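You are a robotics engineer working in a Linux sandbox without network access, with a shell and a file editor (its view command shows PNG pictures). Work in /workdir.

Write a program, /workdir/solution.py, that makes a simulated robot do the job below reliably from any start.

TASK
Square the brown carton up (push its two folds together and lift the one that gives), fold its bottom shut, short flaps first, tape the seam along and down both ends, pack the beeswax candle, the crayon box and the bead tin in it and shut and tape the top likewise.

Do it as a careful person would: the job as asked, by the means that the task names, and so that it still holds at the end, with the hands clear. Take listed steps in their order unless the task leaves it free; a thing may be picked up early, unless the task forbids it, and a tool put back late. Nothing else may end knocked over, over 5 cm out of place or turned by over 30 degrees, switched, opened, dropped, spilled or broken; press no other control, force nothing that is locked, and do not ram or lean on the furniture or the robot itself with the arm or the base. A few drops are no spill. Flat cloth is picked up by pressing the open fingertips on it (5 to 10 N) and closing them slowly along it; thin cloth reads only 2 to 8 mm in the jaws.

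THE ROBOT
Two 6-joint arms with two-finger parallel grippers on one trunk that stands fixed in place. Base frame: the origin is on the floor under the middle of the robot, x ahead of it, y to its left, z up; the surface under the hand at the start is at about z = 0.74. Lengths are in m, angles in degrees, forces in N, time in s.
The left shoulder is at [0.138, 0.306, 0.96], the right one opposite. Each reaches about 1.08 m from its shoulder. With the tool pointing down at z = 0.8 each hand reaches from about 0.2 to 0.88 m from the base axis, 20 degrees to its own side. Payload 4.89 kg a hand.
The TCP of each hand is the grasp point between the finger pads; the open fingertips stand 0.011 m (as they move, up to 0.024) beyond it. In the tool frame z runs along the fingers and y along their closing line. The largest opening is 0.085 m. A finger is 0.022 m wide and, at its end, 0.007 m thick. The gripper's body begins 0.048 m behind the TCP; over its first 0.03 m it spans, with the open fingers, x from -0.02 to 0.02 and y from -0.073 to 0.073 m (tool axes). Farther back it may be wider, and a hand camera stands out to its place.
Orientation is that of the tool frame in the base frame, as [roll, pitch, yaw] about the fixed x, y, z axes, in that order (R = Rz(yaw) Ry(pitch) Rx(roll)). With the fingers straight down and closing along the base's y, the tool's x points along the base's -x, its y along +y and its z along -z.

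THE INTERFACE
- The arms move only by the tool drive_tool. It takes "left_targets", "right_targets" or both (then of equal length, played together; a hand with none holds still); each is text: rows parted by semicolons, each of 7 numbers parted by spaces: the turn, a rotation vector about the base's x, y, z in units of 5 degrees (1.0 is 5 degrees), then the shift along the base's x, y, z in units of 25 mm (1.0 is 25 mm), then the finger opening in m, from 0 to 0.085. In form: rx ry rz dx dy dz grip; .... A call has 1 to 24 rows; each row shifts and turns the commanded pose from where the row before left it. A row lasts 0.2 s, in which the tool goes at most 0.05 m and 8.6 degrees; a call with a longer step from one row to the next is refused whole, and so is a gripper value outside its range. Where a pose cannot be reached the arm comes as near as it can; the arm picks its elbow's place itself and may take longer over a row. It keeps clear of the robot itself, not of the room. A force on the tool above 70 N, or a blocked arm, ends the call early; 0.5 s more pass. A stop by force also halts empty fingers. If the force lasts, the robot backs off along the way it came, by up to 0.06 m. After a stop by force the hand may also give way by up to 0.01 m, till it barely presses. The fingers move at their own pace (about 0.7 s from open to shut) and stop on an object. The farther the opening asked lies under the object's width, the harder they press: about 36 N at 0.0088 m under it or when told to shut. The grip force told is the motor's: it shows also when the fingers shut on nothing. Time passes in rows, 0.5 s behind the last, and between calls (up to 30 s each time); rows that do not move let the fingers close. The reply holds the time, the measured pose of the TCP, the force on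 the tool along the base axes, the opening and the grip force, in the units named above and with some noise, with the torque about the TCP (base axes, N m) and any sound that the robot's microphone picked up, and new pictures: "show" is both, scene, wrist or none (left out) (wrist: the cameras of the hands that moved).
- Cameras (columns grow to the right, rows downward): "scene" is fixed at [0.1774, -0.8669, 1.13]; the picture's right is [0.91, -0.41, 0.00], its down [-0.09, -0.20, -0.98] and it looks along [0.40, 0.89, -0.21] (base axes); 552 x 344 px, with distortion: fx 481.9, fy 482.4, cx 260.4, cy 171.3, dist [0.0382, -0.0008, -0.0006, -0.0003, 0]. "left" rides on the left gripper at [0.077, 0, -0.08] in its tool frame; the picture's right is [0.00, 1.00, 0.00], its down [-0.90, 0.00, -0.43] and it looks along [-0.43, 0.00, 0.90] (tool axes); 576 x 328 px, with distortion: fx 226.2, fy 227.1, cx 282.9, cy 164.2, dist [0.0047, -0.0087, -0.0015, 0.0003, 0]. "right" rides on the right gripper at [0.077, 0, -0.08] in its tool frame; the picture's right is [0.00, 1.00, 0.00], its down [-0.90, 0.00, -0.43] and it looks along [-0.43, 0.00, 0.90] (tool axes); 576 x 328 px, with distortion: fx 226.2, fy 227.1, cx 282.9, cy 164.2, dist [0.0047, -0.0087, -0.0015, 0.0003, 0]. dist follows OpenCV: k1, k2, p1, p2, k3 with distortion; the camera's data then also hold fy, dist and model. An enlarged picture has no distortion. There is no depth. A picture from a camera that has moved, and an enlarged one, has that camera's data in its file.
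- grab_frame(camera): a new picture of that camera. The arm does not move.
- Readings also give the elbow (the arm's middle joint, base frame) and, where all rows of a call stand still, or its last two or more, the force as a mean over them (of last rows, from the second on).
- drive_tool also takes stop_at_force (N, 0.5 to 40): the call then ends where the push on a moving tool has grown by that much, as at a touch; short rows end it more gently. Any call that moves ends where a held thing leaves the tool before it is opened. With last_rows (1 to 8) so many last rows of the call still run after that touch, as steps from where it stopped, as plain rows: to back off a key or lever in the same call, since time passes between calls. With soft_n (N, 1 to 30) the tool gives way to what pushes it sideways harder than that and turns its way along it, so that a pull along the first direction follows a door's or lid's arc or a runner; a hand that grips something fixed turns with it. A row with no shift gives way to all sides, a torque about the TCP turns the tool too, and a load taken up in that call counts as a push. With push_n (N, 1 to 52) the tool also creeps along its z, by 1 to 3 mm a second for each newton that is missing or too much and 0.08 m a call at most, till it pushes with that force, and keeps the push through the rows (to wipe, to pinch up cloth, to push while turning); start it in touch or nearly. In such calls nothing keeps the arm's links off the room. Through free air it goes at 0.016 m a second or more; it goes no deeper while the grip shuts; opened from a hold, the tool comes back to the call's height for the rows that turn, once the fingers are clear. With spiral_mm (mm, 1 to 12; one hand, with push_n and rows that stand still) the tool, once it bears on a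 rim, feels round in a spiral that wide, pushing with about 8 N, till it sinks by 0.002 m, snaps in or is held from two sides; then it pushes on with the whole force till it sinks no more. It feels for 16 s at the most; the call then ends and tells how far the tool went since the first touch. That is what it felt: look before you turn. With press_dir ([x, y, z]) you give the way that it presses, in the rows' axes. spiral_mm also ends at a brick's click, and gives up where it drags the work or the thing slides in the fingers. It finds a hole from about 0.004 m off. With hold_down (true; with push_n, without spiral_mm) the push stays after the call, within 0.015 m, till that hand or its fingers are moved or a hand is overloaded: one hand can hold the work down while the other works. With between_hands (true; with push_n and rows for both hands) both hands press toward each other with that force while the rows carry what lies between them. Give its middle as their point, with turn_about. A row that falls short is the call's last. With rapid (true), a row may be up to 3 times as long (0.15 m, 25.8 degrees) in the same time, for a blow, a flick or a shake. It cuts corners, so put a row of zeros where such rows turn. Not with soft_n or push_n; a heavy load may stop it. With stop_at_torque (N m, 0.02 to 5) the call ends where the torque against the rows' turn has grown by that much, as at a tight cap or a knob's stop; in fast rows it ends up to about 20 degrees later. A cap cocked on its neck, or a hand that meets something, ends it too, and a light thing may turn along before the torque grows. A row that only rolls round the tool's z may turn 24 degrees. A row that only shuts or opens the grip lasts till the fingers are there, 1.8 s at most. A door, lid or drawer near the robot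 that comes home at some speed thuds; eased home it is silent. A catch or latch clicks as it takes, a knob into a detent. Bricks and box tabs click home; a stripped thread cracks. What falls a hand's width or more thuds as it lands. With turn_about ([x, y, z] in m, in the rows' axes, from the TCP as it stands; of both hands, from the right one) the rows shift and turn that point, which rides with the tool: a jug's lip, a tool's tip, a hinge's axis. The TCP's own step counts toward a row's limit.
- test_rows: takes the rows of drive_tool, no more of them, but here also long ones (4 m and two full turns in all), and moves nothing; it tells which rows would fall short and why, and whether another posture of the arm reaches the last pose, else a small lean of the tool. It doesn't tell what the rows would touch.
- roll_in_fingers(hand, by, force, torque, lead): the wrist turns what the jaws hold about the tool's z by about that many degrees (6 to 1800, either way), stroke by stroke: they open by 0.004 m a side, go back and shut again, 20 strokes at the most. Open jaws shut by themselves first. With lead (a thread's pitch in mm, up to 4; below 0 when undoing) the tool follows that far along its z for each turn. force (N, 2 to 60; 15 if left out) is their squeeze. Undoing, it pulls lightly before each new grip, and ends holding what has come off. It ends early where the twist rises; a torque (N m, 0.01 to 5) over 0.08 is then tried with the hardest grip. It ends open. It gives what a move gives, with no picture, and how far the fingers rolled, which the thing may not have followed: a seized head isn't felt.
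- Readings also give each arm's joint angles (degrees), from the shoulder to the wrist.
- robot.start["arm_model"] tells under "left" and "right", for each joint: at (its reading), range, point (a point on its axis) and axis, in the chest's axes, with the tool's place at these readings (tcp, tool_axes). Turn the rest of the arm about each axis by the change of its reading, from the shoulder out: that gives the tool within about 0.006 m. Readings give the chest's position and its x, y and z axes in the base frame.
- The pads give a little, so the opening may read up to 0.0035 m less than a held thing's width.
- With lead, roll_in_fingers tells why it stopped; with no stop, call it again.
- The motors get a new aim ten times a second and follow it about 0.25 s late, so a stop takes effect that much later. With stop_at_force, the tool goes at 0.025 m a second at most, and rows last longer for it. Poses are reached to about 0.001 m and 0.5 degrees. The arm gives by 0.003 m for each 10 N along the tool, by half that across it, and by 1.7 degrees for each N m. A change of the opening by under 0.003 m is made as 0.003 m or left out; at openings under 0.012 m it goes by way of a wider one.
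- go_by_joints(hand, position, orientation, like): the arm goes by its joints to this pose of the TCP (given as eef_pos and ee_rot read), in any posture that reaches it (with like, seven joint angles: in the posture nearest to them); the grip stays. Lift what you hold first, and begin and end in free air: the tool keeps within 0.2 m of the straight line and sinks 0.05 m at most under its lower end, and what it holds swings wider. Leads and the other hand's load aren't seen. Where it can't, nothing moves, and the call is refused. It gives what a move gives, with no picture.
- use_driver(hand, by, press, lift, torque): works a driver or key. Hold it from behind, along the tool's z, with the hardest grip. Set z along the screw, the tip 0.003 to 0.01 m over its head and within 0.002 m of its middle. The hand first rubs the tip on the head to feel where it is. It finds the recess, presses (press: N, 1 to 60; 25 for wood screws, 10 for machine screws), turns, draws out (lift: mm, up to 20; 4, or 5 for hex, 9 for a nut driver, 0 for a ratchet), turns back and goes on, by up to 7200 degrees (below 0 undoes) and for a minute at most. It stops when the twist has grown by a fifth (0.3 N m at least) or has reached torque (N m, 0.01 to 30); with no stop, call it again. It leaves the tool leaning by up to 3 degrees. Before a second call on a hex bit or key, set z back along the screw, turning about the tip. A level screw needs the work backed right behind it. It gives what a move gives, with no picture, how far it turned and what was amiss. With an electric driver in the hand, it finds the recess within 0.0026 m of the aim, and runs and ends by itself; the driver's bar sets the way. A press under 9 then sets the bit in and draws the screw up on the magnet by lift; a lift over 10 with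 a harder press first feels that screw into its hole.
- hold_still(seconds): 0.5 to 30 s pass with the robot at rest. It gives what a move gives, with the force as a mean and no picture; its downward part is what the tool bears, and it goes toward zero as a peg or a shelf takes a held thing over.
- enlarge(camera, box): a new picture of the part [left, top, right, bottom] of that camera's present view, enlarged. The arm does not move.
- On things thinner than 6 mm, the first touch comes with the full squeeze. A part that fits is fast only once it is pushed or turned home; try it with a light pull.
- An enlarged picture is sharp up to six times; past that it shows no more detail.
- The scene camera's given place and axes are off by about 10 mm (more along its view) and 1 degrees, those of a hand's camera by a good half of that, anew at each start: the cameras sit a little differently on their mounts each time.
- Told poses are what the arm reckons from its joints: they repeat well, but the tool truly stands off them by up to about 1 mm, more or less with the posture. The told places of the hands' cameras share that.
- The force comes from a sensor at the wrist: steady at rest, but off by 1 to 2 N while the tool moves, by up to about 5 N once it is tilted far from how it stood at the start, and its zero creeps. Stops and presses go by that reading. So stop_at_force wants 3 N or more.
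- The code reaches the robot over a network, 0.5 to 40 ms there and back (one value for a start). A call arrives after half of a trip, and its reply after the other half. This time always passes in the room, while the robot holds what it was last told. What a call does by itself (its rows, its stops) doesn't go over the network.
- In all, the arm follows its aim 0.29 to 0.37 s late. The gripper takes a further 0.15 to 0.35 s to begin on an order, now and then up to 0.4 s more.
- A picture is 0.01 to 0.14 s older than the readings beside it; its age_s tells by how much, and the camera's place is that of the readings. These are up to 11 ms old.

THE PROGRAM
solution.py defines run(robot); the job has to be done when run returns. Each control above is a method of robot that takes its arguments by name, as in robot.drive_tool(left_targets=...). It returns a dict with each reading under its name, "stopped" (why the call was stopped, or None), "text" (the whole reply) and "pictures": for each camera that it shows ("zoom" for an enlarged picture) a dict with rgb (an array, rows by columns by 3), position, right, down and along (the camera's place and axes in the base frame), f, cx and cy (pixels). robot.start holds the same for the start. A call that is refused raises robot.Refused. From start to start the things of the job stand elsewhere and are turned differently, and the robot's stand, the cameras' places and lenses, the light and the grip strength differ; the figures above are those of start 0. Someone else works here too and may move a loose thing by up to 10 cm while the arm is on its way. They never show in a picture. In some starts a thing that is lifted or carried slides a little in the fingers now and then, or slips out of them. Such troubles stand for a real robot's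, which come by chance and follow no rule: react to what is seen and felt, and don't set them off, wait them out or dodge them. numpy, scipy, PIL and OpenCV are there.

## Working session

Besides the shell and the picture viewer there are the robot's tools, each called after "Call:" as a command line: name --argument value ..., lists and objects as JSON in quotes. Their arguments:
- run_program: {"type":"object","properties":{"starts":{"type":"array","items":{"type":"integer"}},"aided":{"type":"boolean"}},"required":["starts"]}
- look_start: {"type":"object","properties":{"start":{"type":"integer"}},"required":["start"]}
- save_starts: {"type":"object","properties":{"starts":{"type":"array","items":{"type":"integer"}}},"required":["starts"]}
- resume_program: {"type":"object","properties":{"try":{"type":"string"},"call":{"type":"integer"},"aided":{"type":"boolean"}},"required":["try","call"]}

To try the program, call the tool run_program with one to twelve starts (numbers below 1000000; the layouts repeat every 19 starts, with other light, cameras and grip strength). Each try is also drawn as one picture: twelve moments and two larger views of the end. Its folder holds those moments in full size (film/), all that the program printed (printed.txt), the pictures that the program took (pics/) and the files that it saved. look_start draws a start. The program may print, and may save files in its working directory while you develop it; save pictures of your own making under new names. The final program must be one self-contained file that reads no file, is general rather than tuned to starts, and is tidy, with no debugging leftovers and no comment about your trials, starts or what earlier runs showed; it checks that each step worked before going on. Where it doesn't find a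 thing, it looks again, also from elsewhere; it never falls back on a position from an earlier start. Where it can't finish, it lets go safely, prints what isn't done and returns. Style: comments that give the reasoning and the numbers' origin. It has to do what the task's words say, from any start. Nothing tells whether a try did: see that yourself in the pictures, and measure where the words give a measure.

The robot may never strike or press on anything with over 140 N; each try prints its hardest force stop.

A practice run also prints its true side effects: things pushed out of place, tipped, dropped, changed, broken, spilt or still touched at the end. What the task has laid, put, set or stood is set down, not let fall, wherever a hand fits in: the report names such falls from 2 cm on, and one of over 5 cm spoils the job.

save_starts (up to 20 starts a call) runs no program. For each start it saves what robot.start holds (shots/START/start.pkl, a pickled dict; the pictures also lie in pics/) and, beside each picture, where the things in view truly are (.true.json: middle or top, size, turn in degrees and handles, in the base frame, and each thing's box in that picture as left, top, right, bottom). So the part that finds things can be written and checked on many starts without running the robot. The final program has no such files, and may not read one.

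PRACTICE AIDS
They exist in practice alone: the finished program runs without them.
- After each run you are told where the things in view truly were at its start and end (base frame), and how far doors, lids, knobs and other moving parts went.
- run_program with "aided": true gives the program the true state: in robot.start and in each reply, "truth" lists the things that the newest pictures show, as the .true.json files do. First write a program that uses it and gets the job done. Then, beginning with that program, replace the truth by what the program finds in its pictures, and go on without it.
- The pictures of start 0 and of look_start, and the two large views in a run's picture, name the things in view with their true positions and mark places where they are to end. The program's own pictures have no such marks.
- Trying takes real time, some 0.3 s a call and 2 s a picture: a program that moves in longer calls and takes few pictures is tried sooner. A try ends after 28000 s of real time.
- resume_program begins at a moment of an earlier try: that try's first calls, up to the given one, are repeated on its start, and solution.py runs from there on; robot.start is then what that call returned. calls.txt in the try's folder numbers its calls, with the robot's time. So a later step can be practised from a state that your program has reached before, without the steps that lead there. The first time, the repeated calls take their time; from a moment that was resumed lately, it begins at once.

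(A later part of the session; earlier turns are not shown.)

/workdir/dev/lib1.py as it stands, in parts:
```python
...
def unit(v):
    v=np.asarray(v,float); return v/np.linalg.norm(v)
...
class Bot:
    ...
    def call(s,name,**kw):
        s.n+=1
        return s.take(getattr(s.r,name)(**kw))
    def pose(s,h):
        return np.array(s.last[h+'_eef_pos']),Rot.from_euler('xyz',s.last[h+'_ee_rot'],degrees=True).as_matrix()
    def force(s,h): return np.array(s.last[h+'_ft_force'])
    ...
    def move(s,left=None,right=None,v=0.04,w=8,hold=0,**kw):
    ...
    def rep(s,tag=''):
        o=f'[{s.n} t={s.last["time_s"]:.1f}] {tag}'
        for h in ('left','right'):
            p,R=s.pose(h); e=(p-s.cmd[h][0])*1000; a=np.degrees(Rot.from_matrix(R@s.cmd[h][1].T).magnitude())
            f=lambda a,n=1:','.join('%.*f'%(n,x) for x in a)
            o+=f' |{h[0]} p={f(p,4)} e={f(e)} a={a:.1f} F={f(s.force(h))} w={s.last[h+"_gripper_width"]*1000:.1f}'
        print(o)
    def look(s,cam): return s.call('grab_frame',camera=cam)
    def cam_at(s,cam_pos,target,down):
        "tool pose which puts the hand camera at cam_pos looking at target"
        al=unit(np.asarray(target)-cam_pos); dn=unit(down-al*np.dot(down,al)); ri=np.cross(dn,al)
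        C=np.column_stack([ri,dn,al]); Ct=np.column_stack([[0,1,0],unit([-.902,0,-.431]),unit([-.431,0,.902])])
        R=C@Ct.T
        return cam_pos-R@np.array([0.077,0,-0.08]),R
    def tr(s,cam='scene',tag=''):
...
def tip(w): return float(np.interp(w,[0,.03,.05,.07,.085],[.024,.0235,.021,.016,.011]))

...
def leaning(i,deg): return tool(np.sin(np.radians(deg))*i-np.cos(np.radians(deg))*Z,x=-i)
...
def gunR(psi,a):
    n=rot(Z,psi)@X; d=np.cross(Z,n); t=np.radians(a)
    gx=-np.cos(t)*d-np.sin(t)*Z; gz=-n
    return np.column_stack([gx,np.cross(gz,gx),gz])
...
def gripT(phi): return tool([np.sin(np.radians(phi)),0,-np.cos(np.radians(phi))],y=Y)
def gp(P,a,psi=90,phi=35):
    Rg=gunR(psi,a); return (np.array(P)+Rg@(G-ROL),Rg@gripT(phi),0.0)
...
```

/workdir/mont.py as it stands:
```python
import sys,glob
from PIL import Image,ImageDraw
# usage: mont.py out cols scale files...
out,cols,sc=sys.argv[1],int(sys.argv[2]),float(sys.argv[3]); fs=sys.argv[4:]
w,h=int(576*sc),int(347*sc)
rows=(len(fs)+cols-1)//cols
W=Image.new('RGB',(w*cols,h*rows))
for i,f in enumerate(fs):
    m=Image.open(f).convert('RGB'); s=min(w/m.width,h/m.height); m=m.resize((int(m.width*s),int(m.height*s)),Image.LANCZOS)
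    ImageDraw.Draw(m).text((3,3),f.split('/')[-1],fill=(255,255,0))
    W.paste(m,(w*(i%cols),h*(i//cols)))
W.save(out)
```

View /workdir/m.png

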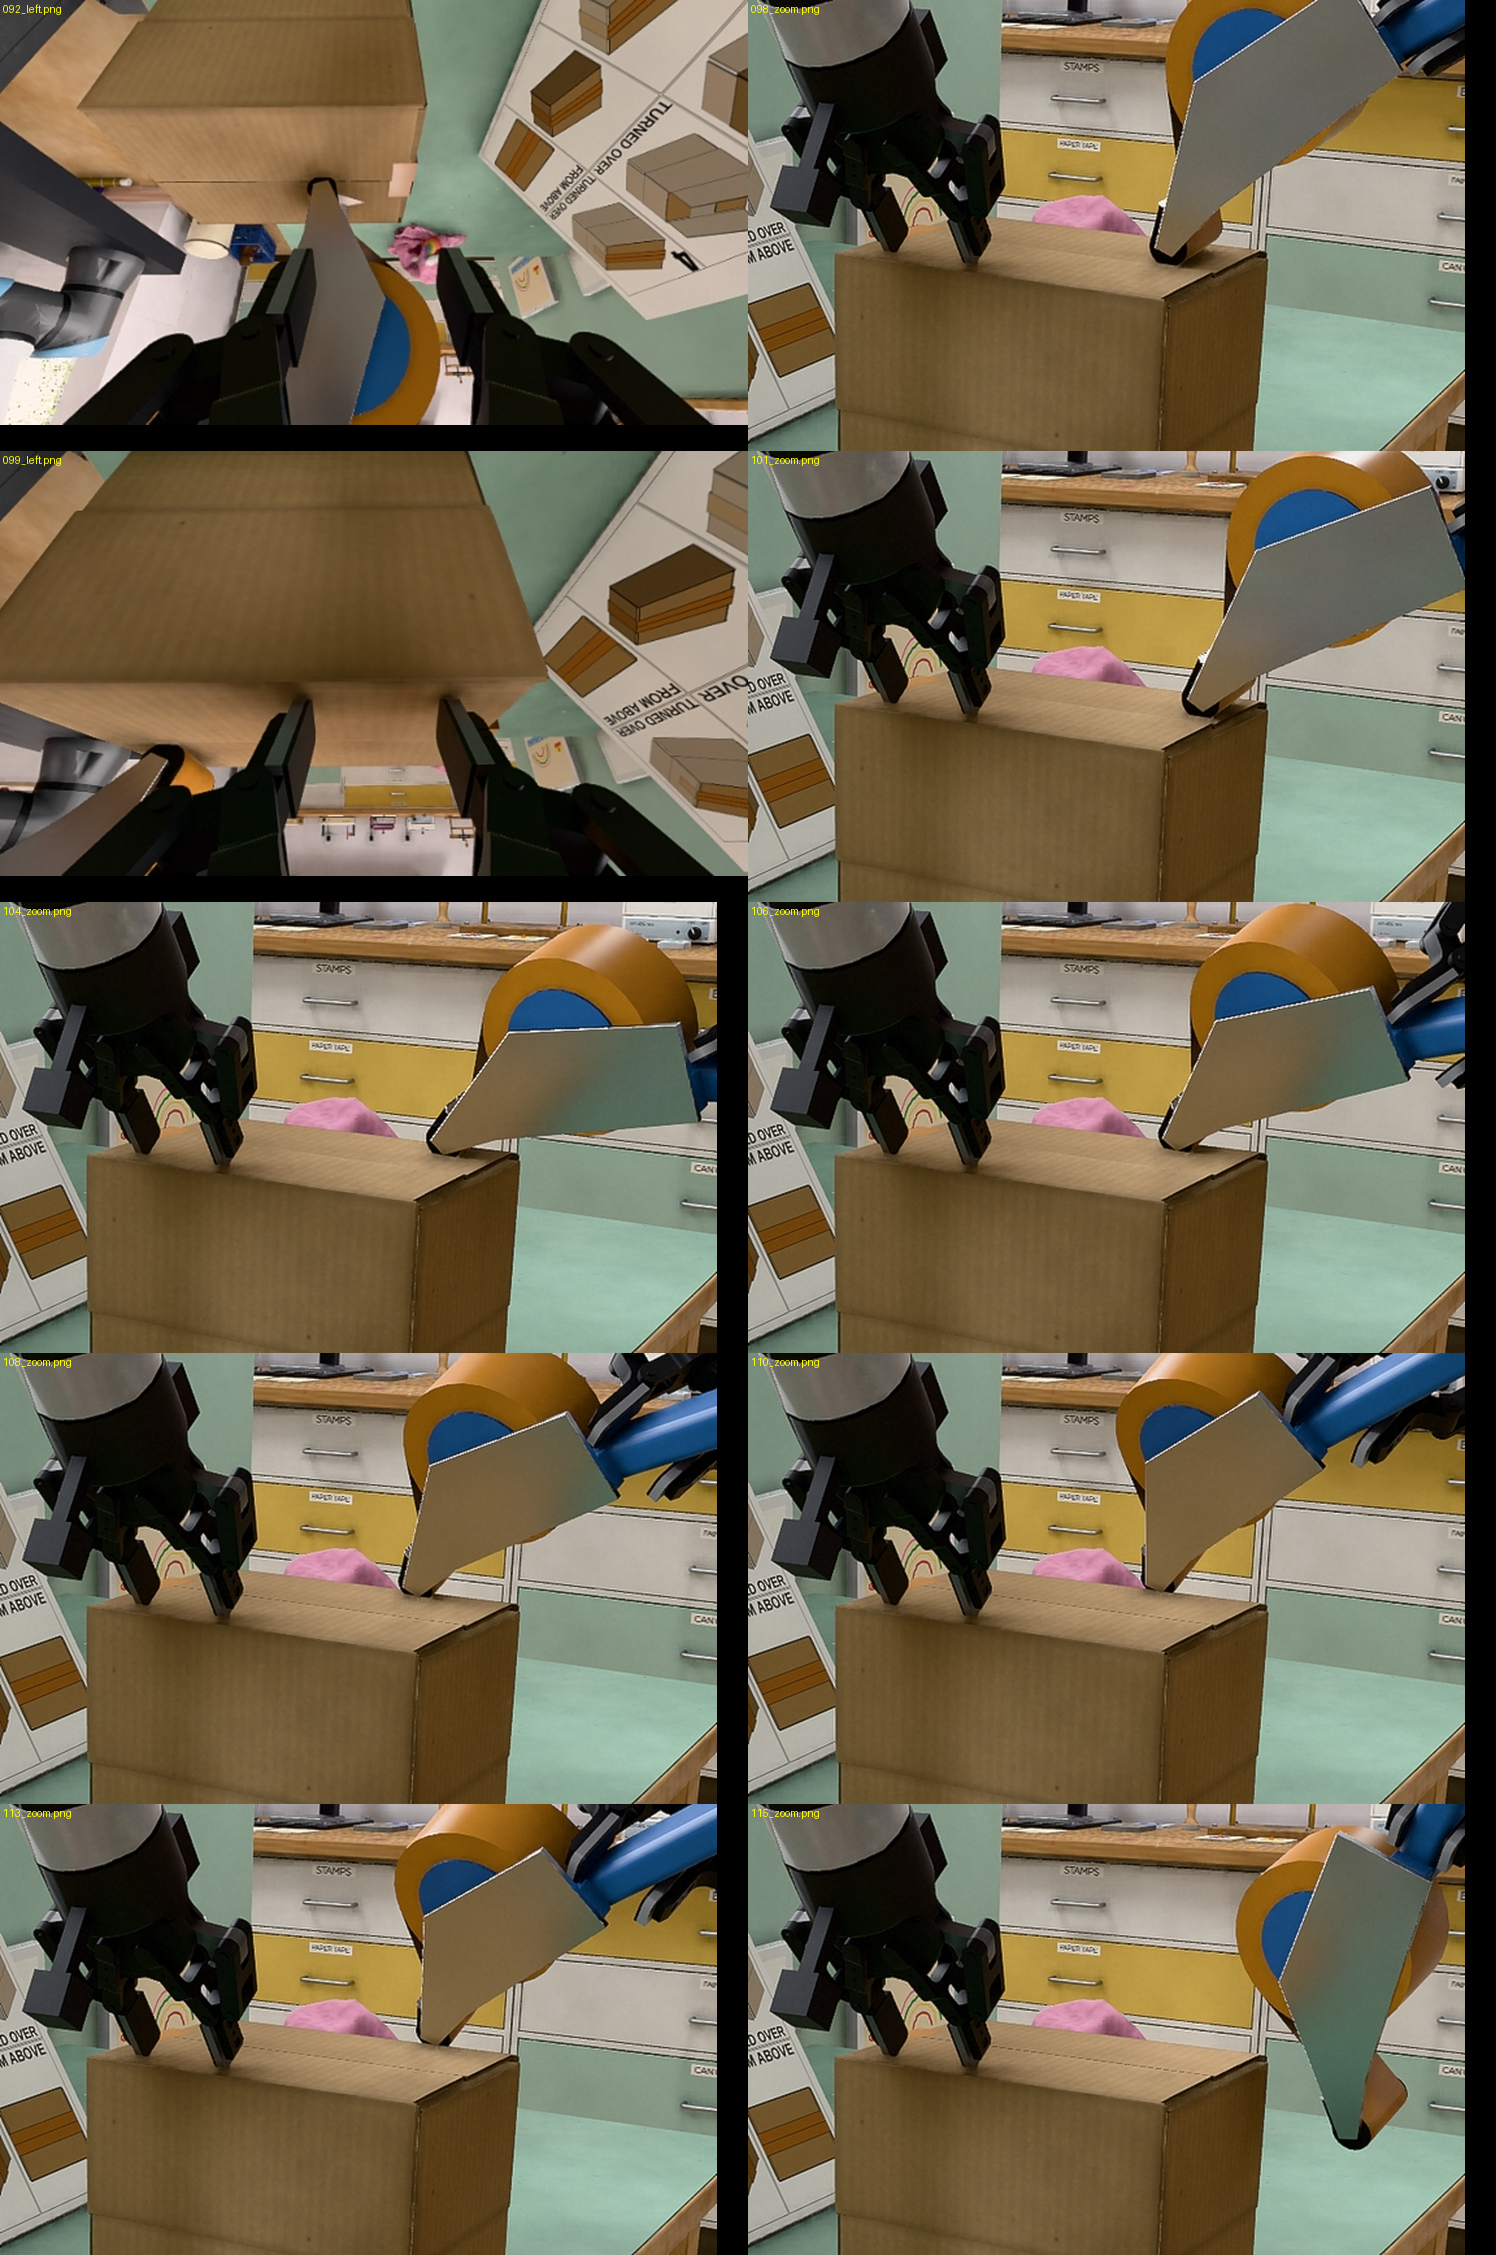

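```bash
cd /workdir; tail -2 runs/021_start14/calls.txt; cat > dev/e13.py <<'EOF'
def run(robot):
    b=Bot(robot); b.grip['right']=0.0; C=np.array([0.637,0.062,0.0]); top=0.919
    p,R=b.pose('left'); q,Q=b.pose('right')
    b.move(left=(p+0.1*Z,R),right=(q+[0,-0.25,0.05],Q))
    b.tr()
    b.move(left=b.cam_at(C+[-0.0,0.02,1.14],C+[0.0,0,top],X)); b.look('left'); b.call('enlarge',camera='left',box=[180,40,390,290])
    b.move(left=b.cam_at(C+[0.2,0.08,1.14],C+[0.11,0,top-0.03],unit(X-Y*0.3))); b.rep(); b.look('left'); b.call('enlarge',camera='left',box=[190,100,380,230])
    b.tr('left')
EOF
cat dev/lib1.py dev/e13.py > solution.py
```

```text
88 144.1 s drive_tool
89 144.1 s enlarge
```

Call:
resume_program --try "021_start14" --call 89 --aided true

```text
start 14: the program ran to its end; ended at 151 s after 9 calls; force stops 0; side effects: parcel gun is still touched; picture: runs/022_start14/film.png
truly, at the start (base frame, m): brown carton middle [0.712, 0.116, 0.742], turned -90.0 degrees; beeswax candle middle [0.802, 0.424, 0.765], turned 101.0 degrees; brown carton inside top [0.667, 0.115, 0.818], turned -90.0 degrees; crayon box middle [0.716, 0.407, 0.763], turned 101.0 degrees; bead tin middle [0.63, 0.39, 0.763], turned 101.0 degrees; brown carton back bottom flap middle [0.624, -0.035, 0.751], turned to 0.0 degrees (shut 90.0, open 0.0); brown carton right bottom flap middle [0.628, -0.07, 0.744], turned to -0.0 degrees (shut 90.0, open 0.0); brown carton back wall middle [0.713, -0.034, 0.751], turned to 178.0 degrees (shut 90.0, open 0.0); brown carton front bottom flap middle [0.623, 0.115, 0.742], turned to 0.0 degrees (shut 90.0, open 0.0); brown carton left bottom flap middle [0.627, 0.15, 0.748], turned to 0.0 degrees (shut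 90.0, open 0.0); red project board middle [0.716, 0.407, 0.744], turned 101.0 degrees; brown carton left wall middle [0.712, 0.151, 0.748], turned to 2.0 degrees (shut 90.0, open 0.0); brown carton back top flap middle [0.802, -0.034, 0.751], turned to 0.0 degrees (shut 90.0, open 0.0); blue tape gun middle [0.669, -0.248, 0.769], turned -11.0 degrees; brown carton front top flap middle [0.801, 0.116, 0.742], turned to 0.0 degrees (shut 90.0, open 0.0); brown carton left top flap middle [0.797, 0.151, 0.748], turned to 0.0 degrees (shut 90.0, open 0.0)
truly, at the end (base frame, m): brown carton middle [0.637, 0.139, 0.866], turned -180.0 degrees; beeswax candle middle [0.802, 0.424, 0.765], turned 101.0 degrees; brown carton inside top [0.637, 0.062, 0.911], turned -180.0 degrees; crayon box middle [0.716, 0.407, 0.763], turned 101.0 degrees; bead tin middle [0.63, 0.39, 0.763], turned 101.0 degrees; blue tape gun middle [0.45, -0.208, 1.082], turned -45.0 degrees; brown carton left bottom flap middle [0.71, 0.062, 0.913], turned to 89.7 degrees (shut 90.0, open 0.0); brown carton front bottom flap middle [0.637, 0.101, 0.917], turned to 89.9 degrees (shut 90.0, open 0.0); brown carton back bottom flap middle [0.636, 0.023, 0.917], turned to 89.9 degrees (shut 90.0, open 0.0); brown carton left wall middle [0.748, 0.062, 0.866], turned to 89.3 degrees (shut 90.0, open 0.0); brown carton right bottom flap middle [0.563, 0.062, 0.913], turned to 89.7 degrees (shut 90.0, open 0.0); brown carton back wall middle [0.636, -0.015, 0.866], turned to 90.7 degrees (shut 90.0, open 0.0); brown carton left top flap middle [0.748, 0.062, 0.782], turned to 0.0 degrees (shut 90.0, open 0.0); brown carton right wall middle [0.524, 0.062, 0.866], turned to 89.3 degrees (shut 90.0,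 open 0.0); brown carton front top flap middle [0.637, 0.138, 0.778], turned to 1.3 degrees (shut 90.0, open 0.0); brown carton back top flap middle [0.636, -0.014, 0.778], turned to 1.3 degrees (shut 90.0, open 0.0)
truly, parts that move: brown carton back bottom flap turns from 90 (shut) to 0 (open) degrees: 0 at the start, 0 to 90.3 on the way, 89.9 at the end; brown carton right bottom flap turns from 90 (shut) to 0 (open) degrees: -0 at the start, -0 to 90 on the way, 89.7 at the end; brown carton back wall turns from 90 (shut) to 0 (open) degrees: 178 at the start, 90.6 to 178 on the way, 90.7 at the end; brown carton front bottom flap turns from 90 (shut) to 0 (open) degrees: 0 at the start, 0 to 90 on the way, 89.9 at the end; brown carton left bottom flap turns from 90 (shut) to 0 (open) degrees: 0 at the start, 0 to 90 on the way, 89.7 at the end; brown carton left wall turns from 90 (shut) to 0 (open) degrees: 2 at the start, 2 to 89.4 on the way, 89.3 at the end; brown carton back top flap turns from 90 (shut) to 0 (open) degrees: 0 at the start, 0 to 1.3 on the way, 1.3 at the end; brown carton front top flap turns from 90 (shut) to 0 (open) degrees: 0 at the start, 0 to 1.3 on the way, 1.3 at the end
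 back B=90 back wall=91 front B=90 front T=1 left B=90 left T=0 left wall=89 right B=90 right T=0 right wall=89 c=[0.637, 0.139, 0.866] yaw=-180.0 tilt=90
   SHORT: ['left hand out of reach, approached as far as the arm can: row 2 (row 2: joint 3 at its end (1 is at the shoulder); short by 0.015 m and 2.0 degrees)']
[6 t=150.7]  |l p=0.7226,0.0799,1.0293 e=0.0,0.0,0.0 a=0.0 F=0.3,0.8,-1.3 w=50.0 |r p=0.4131,-0.1888,1.1232 e=0.5,-0.1,-0.1 a=0.3 F=2.6,-2.0,-3.1 w=22.0
 back B=90 back wall=91 front B=90 front T=1 left B=90 left T=0 left wall=89 right B=90 right T=0 right wall=89 c=[0.637, 0.139, 0.866] yaw=-180.0 tilt=90
```

```bash
cd /workdir; python3 mont.py m.png 2 1.3 $(ls runs/022_start14/pics/*.png | tail -6 | head -5)
```

```text
(no output)
```

View /workdir/m.png

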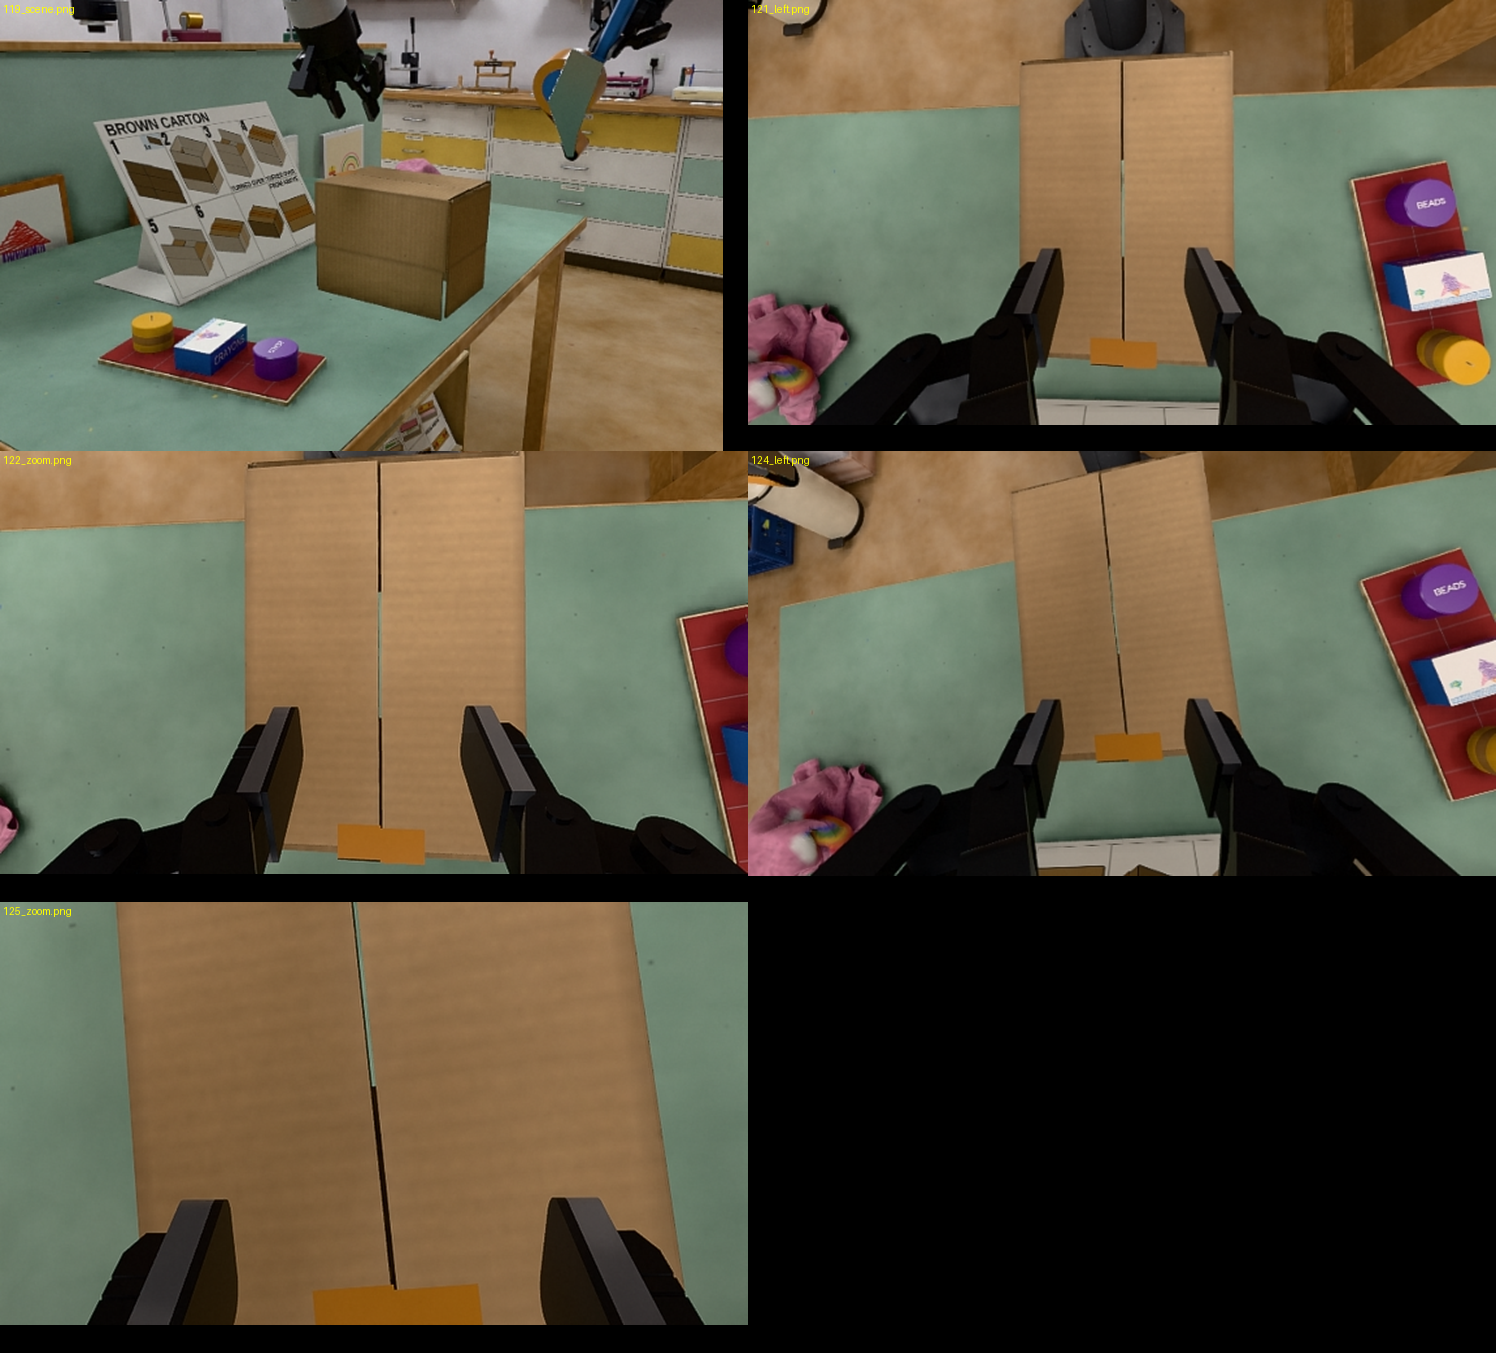

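```bash
cd /workdir
cat > dev/e14.py <<'EOF'
def run(robot):
    b=Bot(robot); b.grip['right']=0.0; C=np.array([0.638,0.0625,0]); top=0.919; S={'ph':40.5,'F0':np.zeros(3)}
    def g(P,a): return gp(C+P,a,phi=S['ph'])
    def rel():
        t=b.truth['blue tape gun']; p,R=b.pose('right'); c=np.array(t['centre']); h=np.array(t['handles'][0])
        T=gripT(35)@R.T; cc=T@(c-p)+G; hh=T@(h-p)+G
        ph=35+np.degrees(np.arctan2(hh[2]-cc[2],cc[0]-hh[0]))
        zr=cc[2]+(cc[2]-hh[2])*0.141/0.094
        return ph,cc,hh,zr
    def info(tag,pic=True):
        p,R=b.pose('right'); P=p+R@gripT(S['ph']).T@(ROL-G)-C
        o=f"[{b.n}] {tag} rol={P*1000-[0,0,top*1000]} F={b.force('right')-S['F0']} tq={b.last['right_wrist_torque']} w={b.last['right_gripper_width']} L={b.force('left')}"
        if pic:
            b.call('enlarge',camera='scene',box=[210,10,420,200]); o+=' '+str(rel())
        print(o,[l for l in b.last['text'].split('\n') if 'ound' in l or 'ape' in l])
    def comp(a):
        r=unit(gunR(90,a)@(ROL-G)); return (0.4*np.eye(3)+1.1*(np.eye(3)-np.outer(r,r)))/1000
    RL=leaning(X,40)
    def press(z,w=0.07,x=-0.08): return (C+[x,0,z+0.007]-tip(w)*RL[:,2],RL,w)
    b.move(right=[gp([0.76,-0.15,1.02],50,phi=S['ph']),g([0.14,0,0.99],80),g([0.15,0,0.95],95)],left=[press(1.06),press(1.0)]); info('hover')
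    b.move(left=press(top-0.008),v=0.01,hold=2)
    b.move(right=g([0.135,0,top-0.06],100),v=0.02,hold=2); S['F0']=b.force('right'); info('beside')
    F=4; off=np.zeros(3)
    def at(x,z,n,a):
        n=np.array([np.cos(np.radians(n)),0,np.sin(np.radians(n))])
        return g(np.array([x,0,z])+0.012*n+off-comp(a)@n*F,a)
    b.move(right=at(0.1135,top-0.06,0,100),v=0.004,hold=2); info('on wall',False)
    b.move(right=at(0.1135,top-0.03,0,100),v=0.004,hold=2); info('up wall',False)
    b.move(right=at(0.1135,top-0.005,0,95),v=0.004,hold=2); info('up wall')
    b.move(right=[at(0.1135,top-0.004,25,90),at(0.112,top-0.002,50,80)],v=0.003,w=3,hold=2); info('corner1',False)
    b.move(right=[at(0.109,top,70,70),at(0.106,top,90,60)],v=0.003,w=3,hold=2); info('corner2')
    for x in (0.09,0.07,0.05):
        b.move(right=at(x,top,90,60),v=0.004,hold=2); info('top')
    b.move(left=[press(top+0.01)],v=0.005)
    b.move(left=[press(top+0.04,x=-0.12)],v=0.015); 
    R2=leaning(-Y,35)
    b.move(left=[(np.array([0.55,0.22,1.02]),leaning(unit(X-Y),30),0.05),(np.array([0.80,0.17,1.0]),R2,0.085)]); b.rep(); b.look('left')
EOF
cat dev/lib1.py dev/e14.py > solution.py
```

```text
(no output)
```

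Call:
resume_program --try "019_start14" --call 51 --aided true

```text
start 14: the program ran to its end; ended at 126 s after 23 calls; force stops 0; side effects: parcel gun is still touched; picture: runs/023_start14/film.png
truly, at the start (base frame, m): brown carton middle [0.712, 0.116, 0.742], turned -90.0 degrees; beeswax candle middle [0.802, 0.424, 0.765], turned 101.0 degrees; brown carton inside top [0.667, 0.115, 0.818], turned -90.0 degrees; crayon box middle [0.716, 0.407, 0.763], turned 101.0 degrees; bead tin middle [0.63, 0.39, 0.763], turned 101.0 degrees; brown carton back bottom flap middle [0.624, -0.035, 0.751], turned to 0.0 degrees (shut 90.0, open 0.0); brown carton right bottom flap middle [0.628, -0.07, 0.744], turned to -0.0 degrees (shut 90.0, open 0.0); brown carton back wall middle [0.713, -0.034, 0.751], turned to 178.0 degrees (shut 90.0, open 0.0); brown carton front bottom flap middle [0.623, 0.115, 0.742], turned to 0.0 degrees (shut 90.0, open 0.0); brown carton left bottom flap middle [0.627, 0.15, 0.748], turned to 0.0 degrees (shut 90.0, open 0.0); red project board middle [0.716, 0.407, 0.744], turned 101.0 degrees; brown carton left wall middle [0.712, 0.151, 0.748], turned to 2.0 degrees (shut 90.0, open 0.0); brown carton back top flap middle [0.802, -0.034, 0.751], turned to 0.0 degrees (shut 90.0, open 0.0); blue tape gun middle [0.669, -0.248, 0.769], turned -11.0 degrees; brown carton front top flap middle [0.801, 0.116, 0.742], turned to 0.0 degrees (shut 90.0, open 0.0); brown carton left top flap middle [0.797, 0.151, 0.748], turned to 0.0 degrees (shut 90.0, open 0.0)
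truly, at the end (base frame, m): brown carton middle [0.638, 0.139, 0.866], turned -180.0 degrees; beeswax candle middle [0.802, 0.424, 0.765], turned 101.0 degrees; brown carton inside top [0.638, 0.062, 0.911], turned -180.0 degrees; crayon box middle [0.716, 0.407, 0.763], turned 101.0 degrees; bead tin middle [0.63, 0.39, 0.763], turned 101.0 degrees; blue tape gun middle [0.659, 0.061, 1.078], turned 0.0 degrees; brown carton left bottom flap middle [0.711, 0.062, 0.913], turned to 89.9 degrees (shut 90.0, open 0.0); brown carton left wall middle [0.749, 0.062, 0.866], turned to 89.4 degrees (shut 90.0, open 0.0); brown carton front bottom flap middle [0.638, 0.101, 0.917], turned to 90.3 degrees (shut 90.0, open 0.0); brown carton back bottom flap middle [0.636, 0.023, 0.917], turned to 90.3 degrees (shut 90.0, open 0.0); brown carton right bottom flap middle [0.563, 0.062, 0.913], turned to 89.9 degrees (shut 90.0, open 0.0); brown carton left top flap middle [0.749, 0.062, 0.782], turned to 0.0 degrees (shut 90.0, open 0.0); leaflet middle [0.979, 0.105, 0.873], turned -88.0 degrees; brown carton back wall middle [0.636, -0.015, 0.866], turned to 90.6 degrees (shut 90.0, open 0.0); brown carton right wall middle [0.525, 0.062, 0.866], turned to 89.4 degrees (shut 90.0, open 0.0); brown carton front top flap middle [0.638, 0.138, 0.778], turned to 1.3 degrees (shut 90.0, open 0.0)
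truly, parts that move: brown carton back bottom flap turns from 90 (shut) to 0 (open) degrees: 0 at the start, 0 to 90.3 on the way, 90.3 at the end; brown carton right bottom flap turns from 90 (shut) to 0 (open) degrees: -0 at the start, -0 to 90 on the way, 89.9 at the end; brown carton back wall turns from 90 (shut) to 0 (open) degrees: 178 at the start, 90.6 to 178 on the way, 90.6 at the end; brown carton front bottom flap turns from 90 (shut) to 0 (open) degrees: 0 at the start, 0 to 90.3 on the way, 90.3 at the end; brown carton left bottom flap turns from 90 (shut) to 0 (open) degrees: 0 at the start, 0 to 90 on the way, 89.9 at the end; brown carton left wall turns from 90 (shut) to 0 (open) degrees: 2 at the start, 2 to 89.4 on the way, 89.4 at the end; brown carton back top flap turns from 90 (shut) to 0 (open) degrees: 0 at the start, 0 to 1.4 on the way, 1.4 at the end; brown carton front top flap turns from 90 (shut) to 0 (open) degrees: 0 at the start, 0 to 2 on the way, 1.3 at the end
[1] hover rol=[150.5683   0.3409  30.3496] F=[ 2.6 -1.6 -2.5] tq=[0.02, 0.27, 0.23] w=0.022 L=[-0.6 -0.3  0. ] (np.float64(41.04037310374432), array([ 0.0027, -0.0003, -0.0032]), array([-0.0897, -0.0174,  0.0065]), np.float64(-0.017906971519929468)) []
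[4] beside rol=[134.7634   1.1749 -59.5092] F=[0. 0. 0.] tq=[-0.02, 0.2, 0.22] w=0.022 L=[ 0.4 -0.2 15.6] (np.float64(40.90501022995251), array([ 0.003 ,  0.0001, -0.0032]), array([-0.0899, -0.0173,  0.0064]), np.float64(-0.017609568103879696)) []
[6] on wall rol=[126.4392  -0.1373 -59.6503] F=[ 4.4  0.7 -0.5] tq=[0.08, -0.56, 0.17] w=0.022 L=[-1.5  0.  15.5] []
[7] up wall rol=[125.9728  -1.096  -29.3658] F=[ 4.5  0.2 -1.2] tq=[0.06, -0.45, 0.23] w=0.022 L=[-2.5  0.1 15.6] []
[8] up wall rol=[125.3316  -0.6518  -4.0214] F=[ 3.8  0.4 -0.7] tq=[-0.04, -0.29, 0.26] w=0.022 L=[-2.2  0.5 14.2] (np.float64(41.16839600911338), array([ 0.0024,  0.0005, -0.0033]), array([-0.0901, -0.0178,  0.0067]), np.float64(-0.018264657958520204)) []
[10] corner1 rol=[118.8857  -0.4855   8.3739] F=[ 2.1 -0.4  3.9] tq=[0.09, -0.05, 0.24] w=0.022 L=[ 0.8  0.2 14. ] []
[12] corner2 rol=[106.4882  -0.2878  14.5687] F=[ 1. -1.  6.] tq=[0.27, -0.1, 0.42] w=0.022 L=[ 0.9 -0.1 13.2] (np.float64(41.1714729155684), array([ 0.0025, -0.0001, -0.0039]), array([-0.091 , -0.0176,  0.0062]), np.float64(-0.019072878000457174)) []
[14] top rol=[90.6112 -0.8586 14.5995] F=[ 1.7 -0.6  6.5] tq=[0.06, -0.13, 0.4] w=0.022 L=[ 0.9  0.  13.1] (np.float64(41.37225113795605), array([ 0.0025, -0.    , -0.004 ]), array([-0.0907, -0.0186,  0.0064]), np.float64(-0.019605601137030693)) []
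[16] top rol=[70.3437 -0.9266 14.7519] F=[ 0.8 -0.3  6. ] tq=[0.1, -0.15, 0.31] w=0.022 L=[ 0.9  0.1 13.5] (np.float64(40.680891984705326), array([ 0.0019,  0.0004, -0.0032]), array([-0.0913, -0.0185,  0.0061]), np.float64(-0.017066631945744357)) []
[18] top rol=[50.4495 -0.4863 14.7338] F=[1.8 0.1 5.9] tq=[0.07, -0.1, 0.4] w=0.022 L=[ 0.8  0.1 13.3] (np.float64(41.310124999431906), array([ 0.0013, -0.0004, -0.0037]), array([-0.0913, -0.0183,  0.0065]), np.float64(-0.019089867772665567)) []
   stopped: stopped in row 4 (left hand): the held thing left the tool; the commanded pose is now the 
[22 t=125.8]  |l p=0.7989,0.1697,1.0004 e=-1.1,-0.3,0.4 a=0.1 F=0.0,-0.8,-1.1 w=85.1 |r p=0.6159,0.0627,1.1157 e=-0.1,-0.1,0.3 a=0.2 F=1.7,-1.5,-0.1 w=22.0
```

```bash
cd /workdir; cat runs/023_start14/printed.txt; python3 mont.py m.png 3 1 $(ls runs/023_start14/pics/*.png | tail -8)
```

```text
[1] hover rol=[150.5683   0.3409  30.3496] F=[ 2.6 -1.6 -2.5] tq=[0.02, 0.27, 0.23] w=0.022 L=[-0.6 -0.3  0. ] (np.float64(41.04037310374432), array([ 0.0027, -0.0003, -0.0032]), array([-0.0897, -0.0174,  0.0065]), np.float64(-0.017906971519929468)) []
[4] beside rol=[134.7634   1.1749 -59.5092] F=[0. 0. 0.] tq=[-0.02, 0.2, 0.22] w=0.022 L=[ 0.4 -0.2 15.6] (np.float64(40.90501022995251), array([ 0.003 ,  0.0001, -0.0032]), array([-0.0899, -0.0173,  0.0064]), np.float64(-0.017609568103879696)) []
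[6] on wall rol=[126.4392  -0.1373 -59.6503] F=[ 4.4  0.7 -0.5] tq=[0.08, -0.56, 0.17] w=0.022 L=[-1.5  0.  15.5] []
[7] up wall rol=[125.9728  -1.096  -29.3658] F=[ 4.5  0.2 -1.2] tq=[0.06, -0.45, 0.23] w=0.022 L=[-2.5  0.1 15.6] []
[8] up wall rol=[125.3316  -0.6518  -4.0214] F=[ 3.8  0.4 -0.7] tq=[-0.04, -0.29, 0.26] w=0.022 L=[-2.2  0.5 14.2] (np.float64(41.16839600911338), array([ 0.0024,  0.0005, -0.0033]), array([-0.0901, -0.0178,  0.0067]), np.float64(-0.018264657958520204)) []
[10] corner1 rol=[118.8857  -0.4855   8.3739] F=[ 2.1 -0.4  3.9] tq=[0.09, -0.05, 0.24] w=0.022 L=[ 0.8  0.2 14. ] []
[12] corner2 rol=[106.4882  -0.2878  14.5687] F=[ 1. -1.  6.] tq=[0.27, -0.1, 0.42] w=0.022 L=[ 0.9 -0.1 13.2] (np.float64(41.1714729155684), array([ 0.0025, -0.0001, -0.0039]), array([-0.091 , -0.0176,  0.0062]), np.float64(-0.019072878000457174)) []
[14] top rol=[90.6112 -0.8586 14.5995] F=[ 1.7 -0.6  6.5] tq=[0.06, -0.13, 0.4] w=0.022 L=[ 0.9  0.  13.1] (np.float64(41.37225113795605), array([ 0.0025, -0.    , -0.004 ]), array([-0.0907, -0.0186,  0.0064]), np.float64(-0.019605601137030693)) []
[16] top rol=[70.3437 -0.9266 14.7519] F=[ 0.8 -0.3  6. ] tq=[0.1, -0.15, 0.31] w=0.022 L=[ 0.9  0.1 13.5] (np.float64(40.680891984705326), array([ 0.0019,  0.0004, -0.0032]), array([-0.0913, -0.0185,  0.0061]), np.float64(-0.017066631945744357)) []
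[18] top rol=[50.4495 -0.4863 14.7338] F=[1.8 0.1 5.9] tq=[0.07, -0.1, 0.4] w=0.022 L=[ 0.8  0.1 13.3] (np.float64(41.310124999431906), array([ 0.0013, -0.0004, -0.0037]), array([-0.0913, -0.0183,  0.0065]), np.float64(-0.019089867772665567)) []
   stopped: stopped in row 4 (left hand): the held thing left the tool; the commanded pose is now the 
[22 t=125.8]  |l p=0.7989,0.1697,1.0004 e=-1.1,-0.3,0.4 a=0.1 F=0.0,-0.8,-1.1 w=85.1 |r p=0.6159,0.0627,1.1157 e=-0.1,-0.1,0.3 a=0.2 F=1.7,-1.5,-0.1 w=22.0
```

View /workdir/m.png

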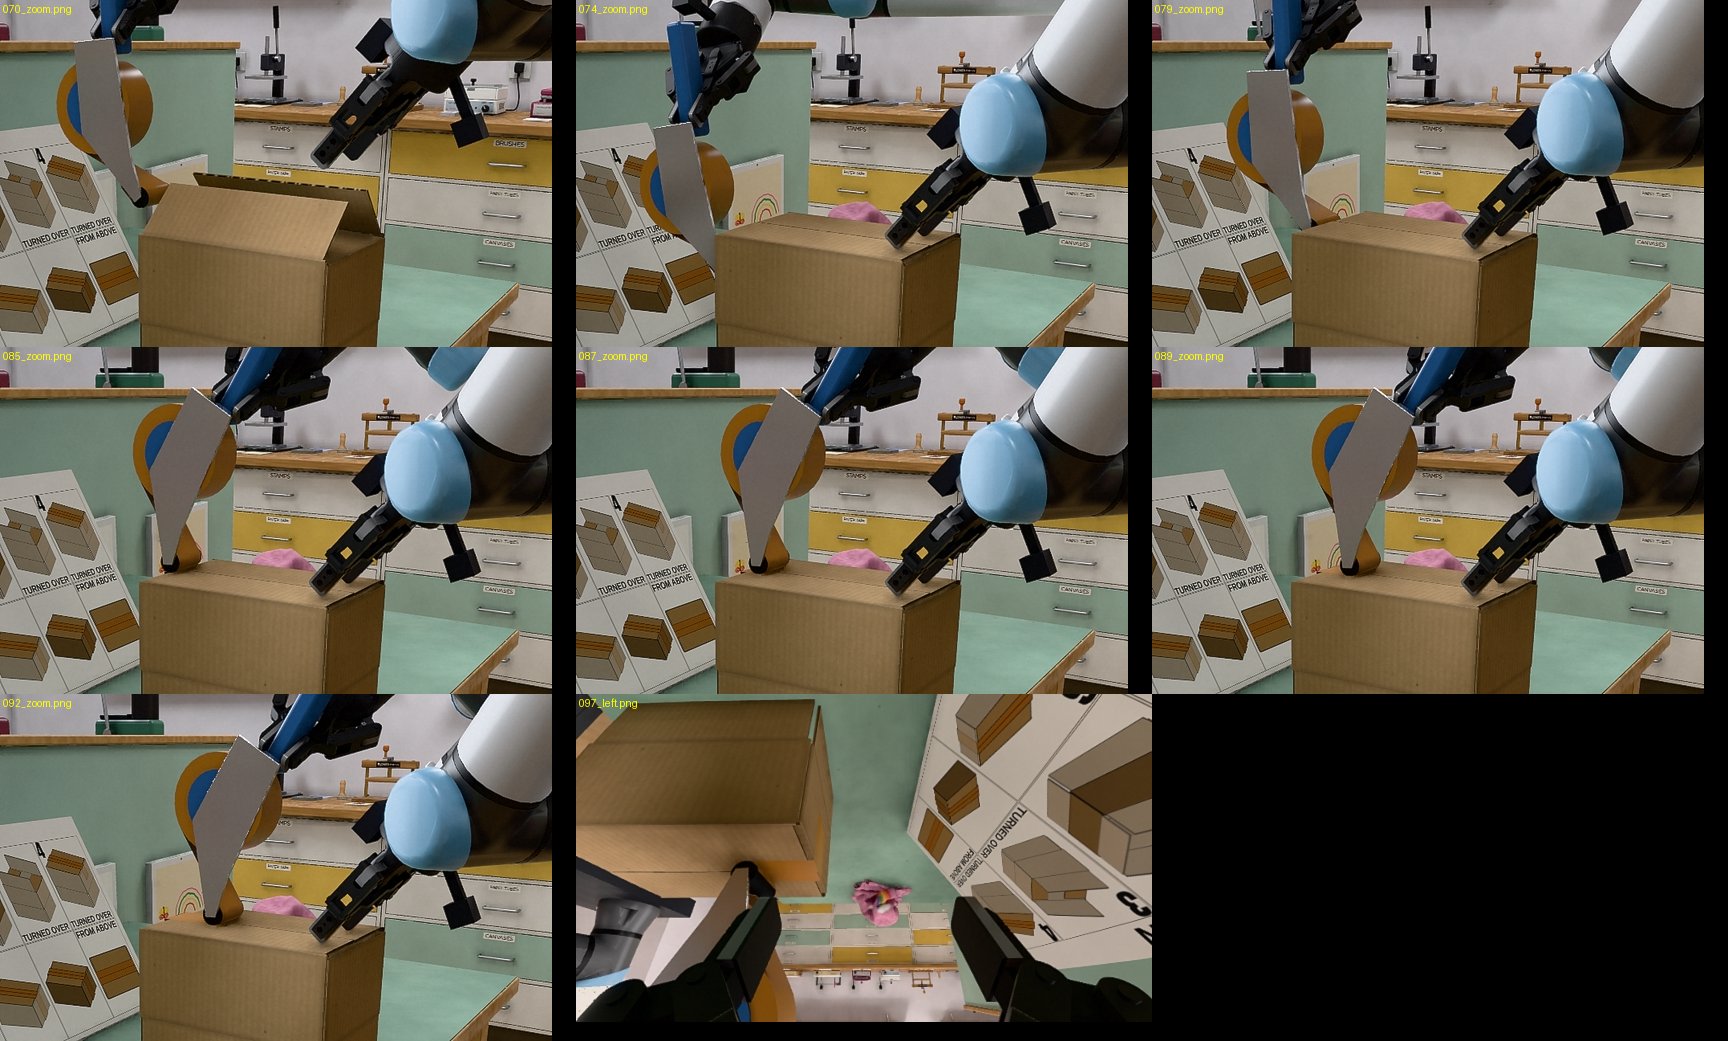

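```bash
cd /workdir; tail -1 runs/023_start14/calls.txt; python3 -c "
from PIL import Image
m=Image.open('runs/023_start14/pics/097_left.png'); m.crop((130,60,290,230)).resize((800,850),Image.LANCZOS).save('m.png')"
```

```text
74 125.9 s grab_frame
```

View /workdir/m.png

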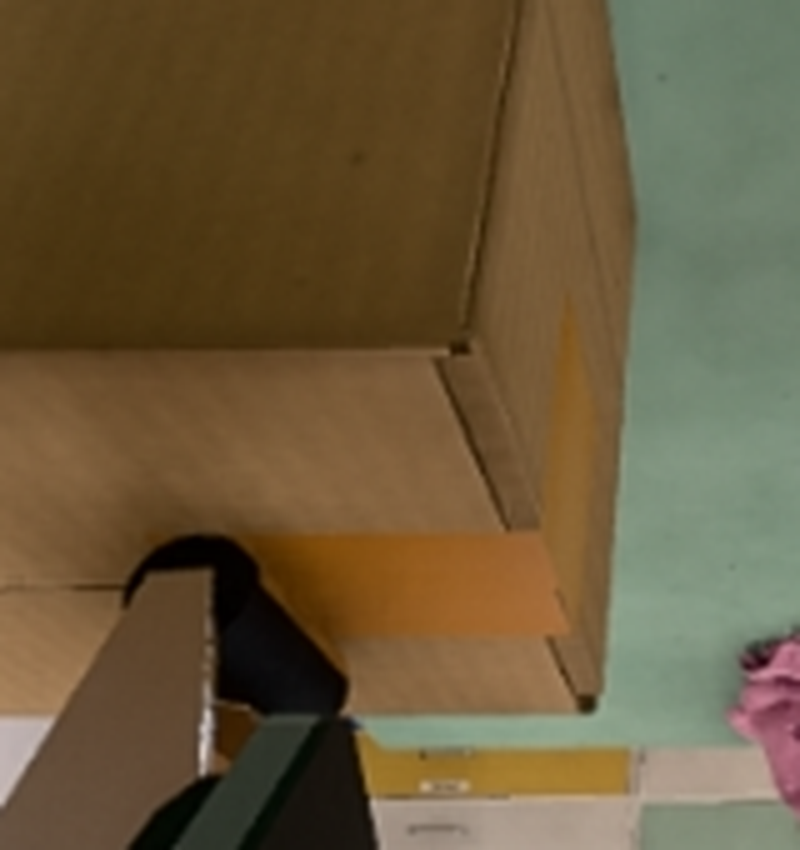

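```bash
cd /workdir
python3 - <<'EOF'
s=open('dev/e14.py').read()
head=s[:s.index("    RL=leaning(X,40)")].replace("'ph':40.5,'F0':np.zeros(3)","'ph':41,'F0':np.array([2.4,-1.3,-2.2])").replace("top=0.919","top=0.9215").replace("box=[210,10,420,200]","box=[280,80,420,190]").replace("o+=' '+str(rel())","o+=' ph=%.1f zr=%.4f'%rel()[::3]")
body='''
    F=4; off=np.zeros(3)
    def at(x,z,n,a,F=4):
        n=np.array([np.cos(np.radians(n)),0,np.sin(np.radians(n))])
        return g(np.array([x,0,z])+0.012*n+off-comp(a)@n*F,a)
    R2=leaning(-Y,35)
    def press(z,w=0.05,x=0.05,y=0.058): return (C+[x,y,z+0.0065]-tip(w)*R2[:,2],R2,w)
    b.move(right=at(0.045,top,90,60,5),v=0.004); info('top',False)
    b.move(right=at(-0.02,top,90,50,5),left=press(top+0.03,y=0.1),v=0.008,hold=2); info('top',False)
    b.move(left=[press(top+0.01),press(top-0.009)],v=0.01,hold=2)
    b.move(right=at(-0.06,top,90,40,5),v=0.006,hold=2); info('top',False)
    b.move(right=at(-0.104,top,90,30,5),v=0.006,hold=2); info('top')
    b.move(right=[at(-0.108,top-0.0005,110,28),at(-0.111,top-0.003,130,26)],v=0.003,w=3,hold=2); info('corner1',False)
    b.move(right=[at(-0.113,top-0.006,155,25),at(-0.114,top-0.008,180,25)],v=0.003,w=3,hold=2); info('corner2')
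    for z in (0.03,0.065):
        b.move(right=at(-0.114,top-z,180,25),v=0.004,hold=2); info('wall')
    for a in (40,55,70):
        b.move(right=at(-0.114,top-0.065,180,a,3),w=3,hold=2); info('tilt %d'%a)
    b.move(right=at(-0.13,top-0.065,180,70,0),v=0.004,hold=2); info('away')
    b.move(right=at(-0.16,top-0.065,180,70,0),v=0.004,hold=2); info('away')
'''
open('dev/e15.py','w').write(head+body)
EOF
cat dev/lib1.py dev/e15.py > solution.py
```

```text
(no output)
```

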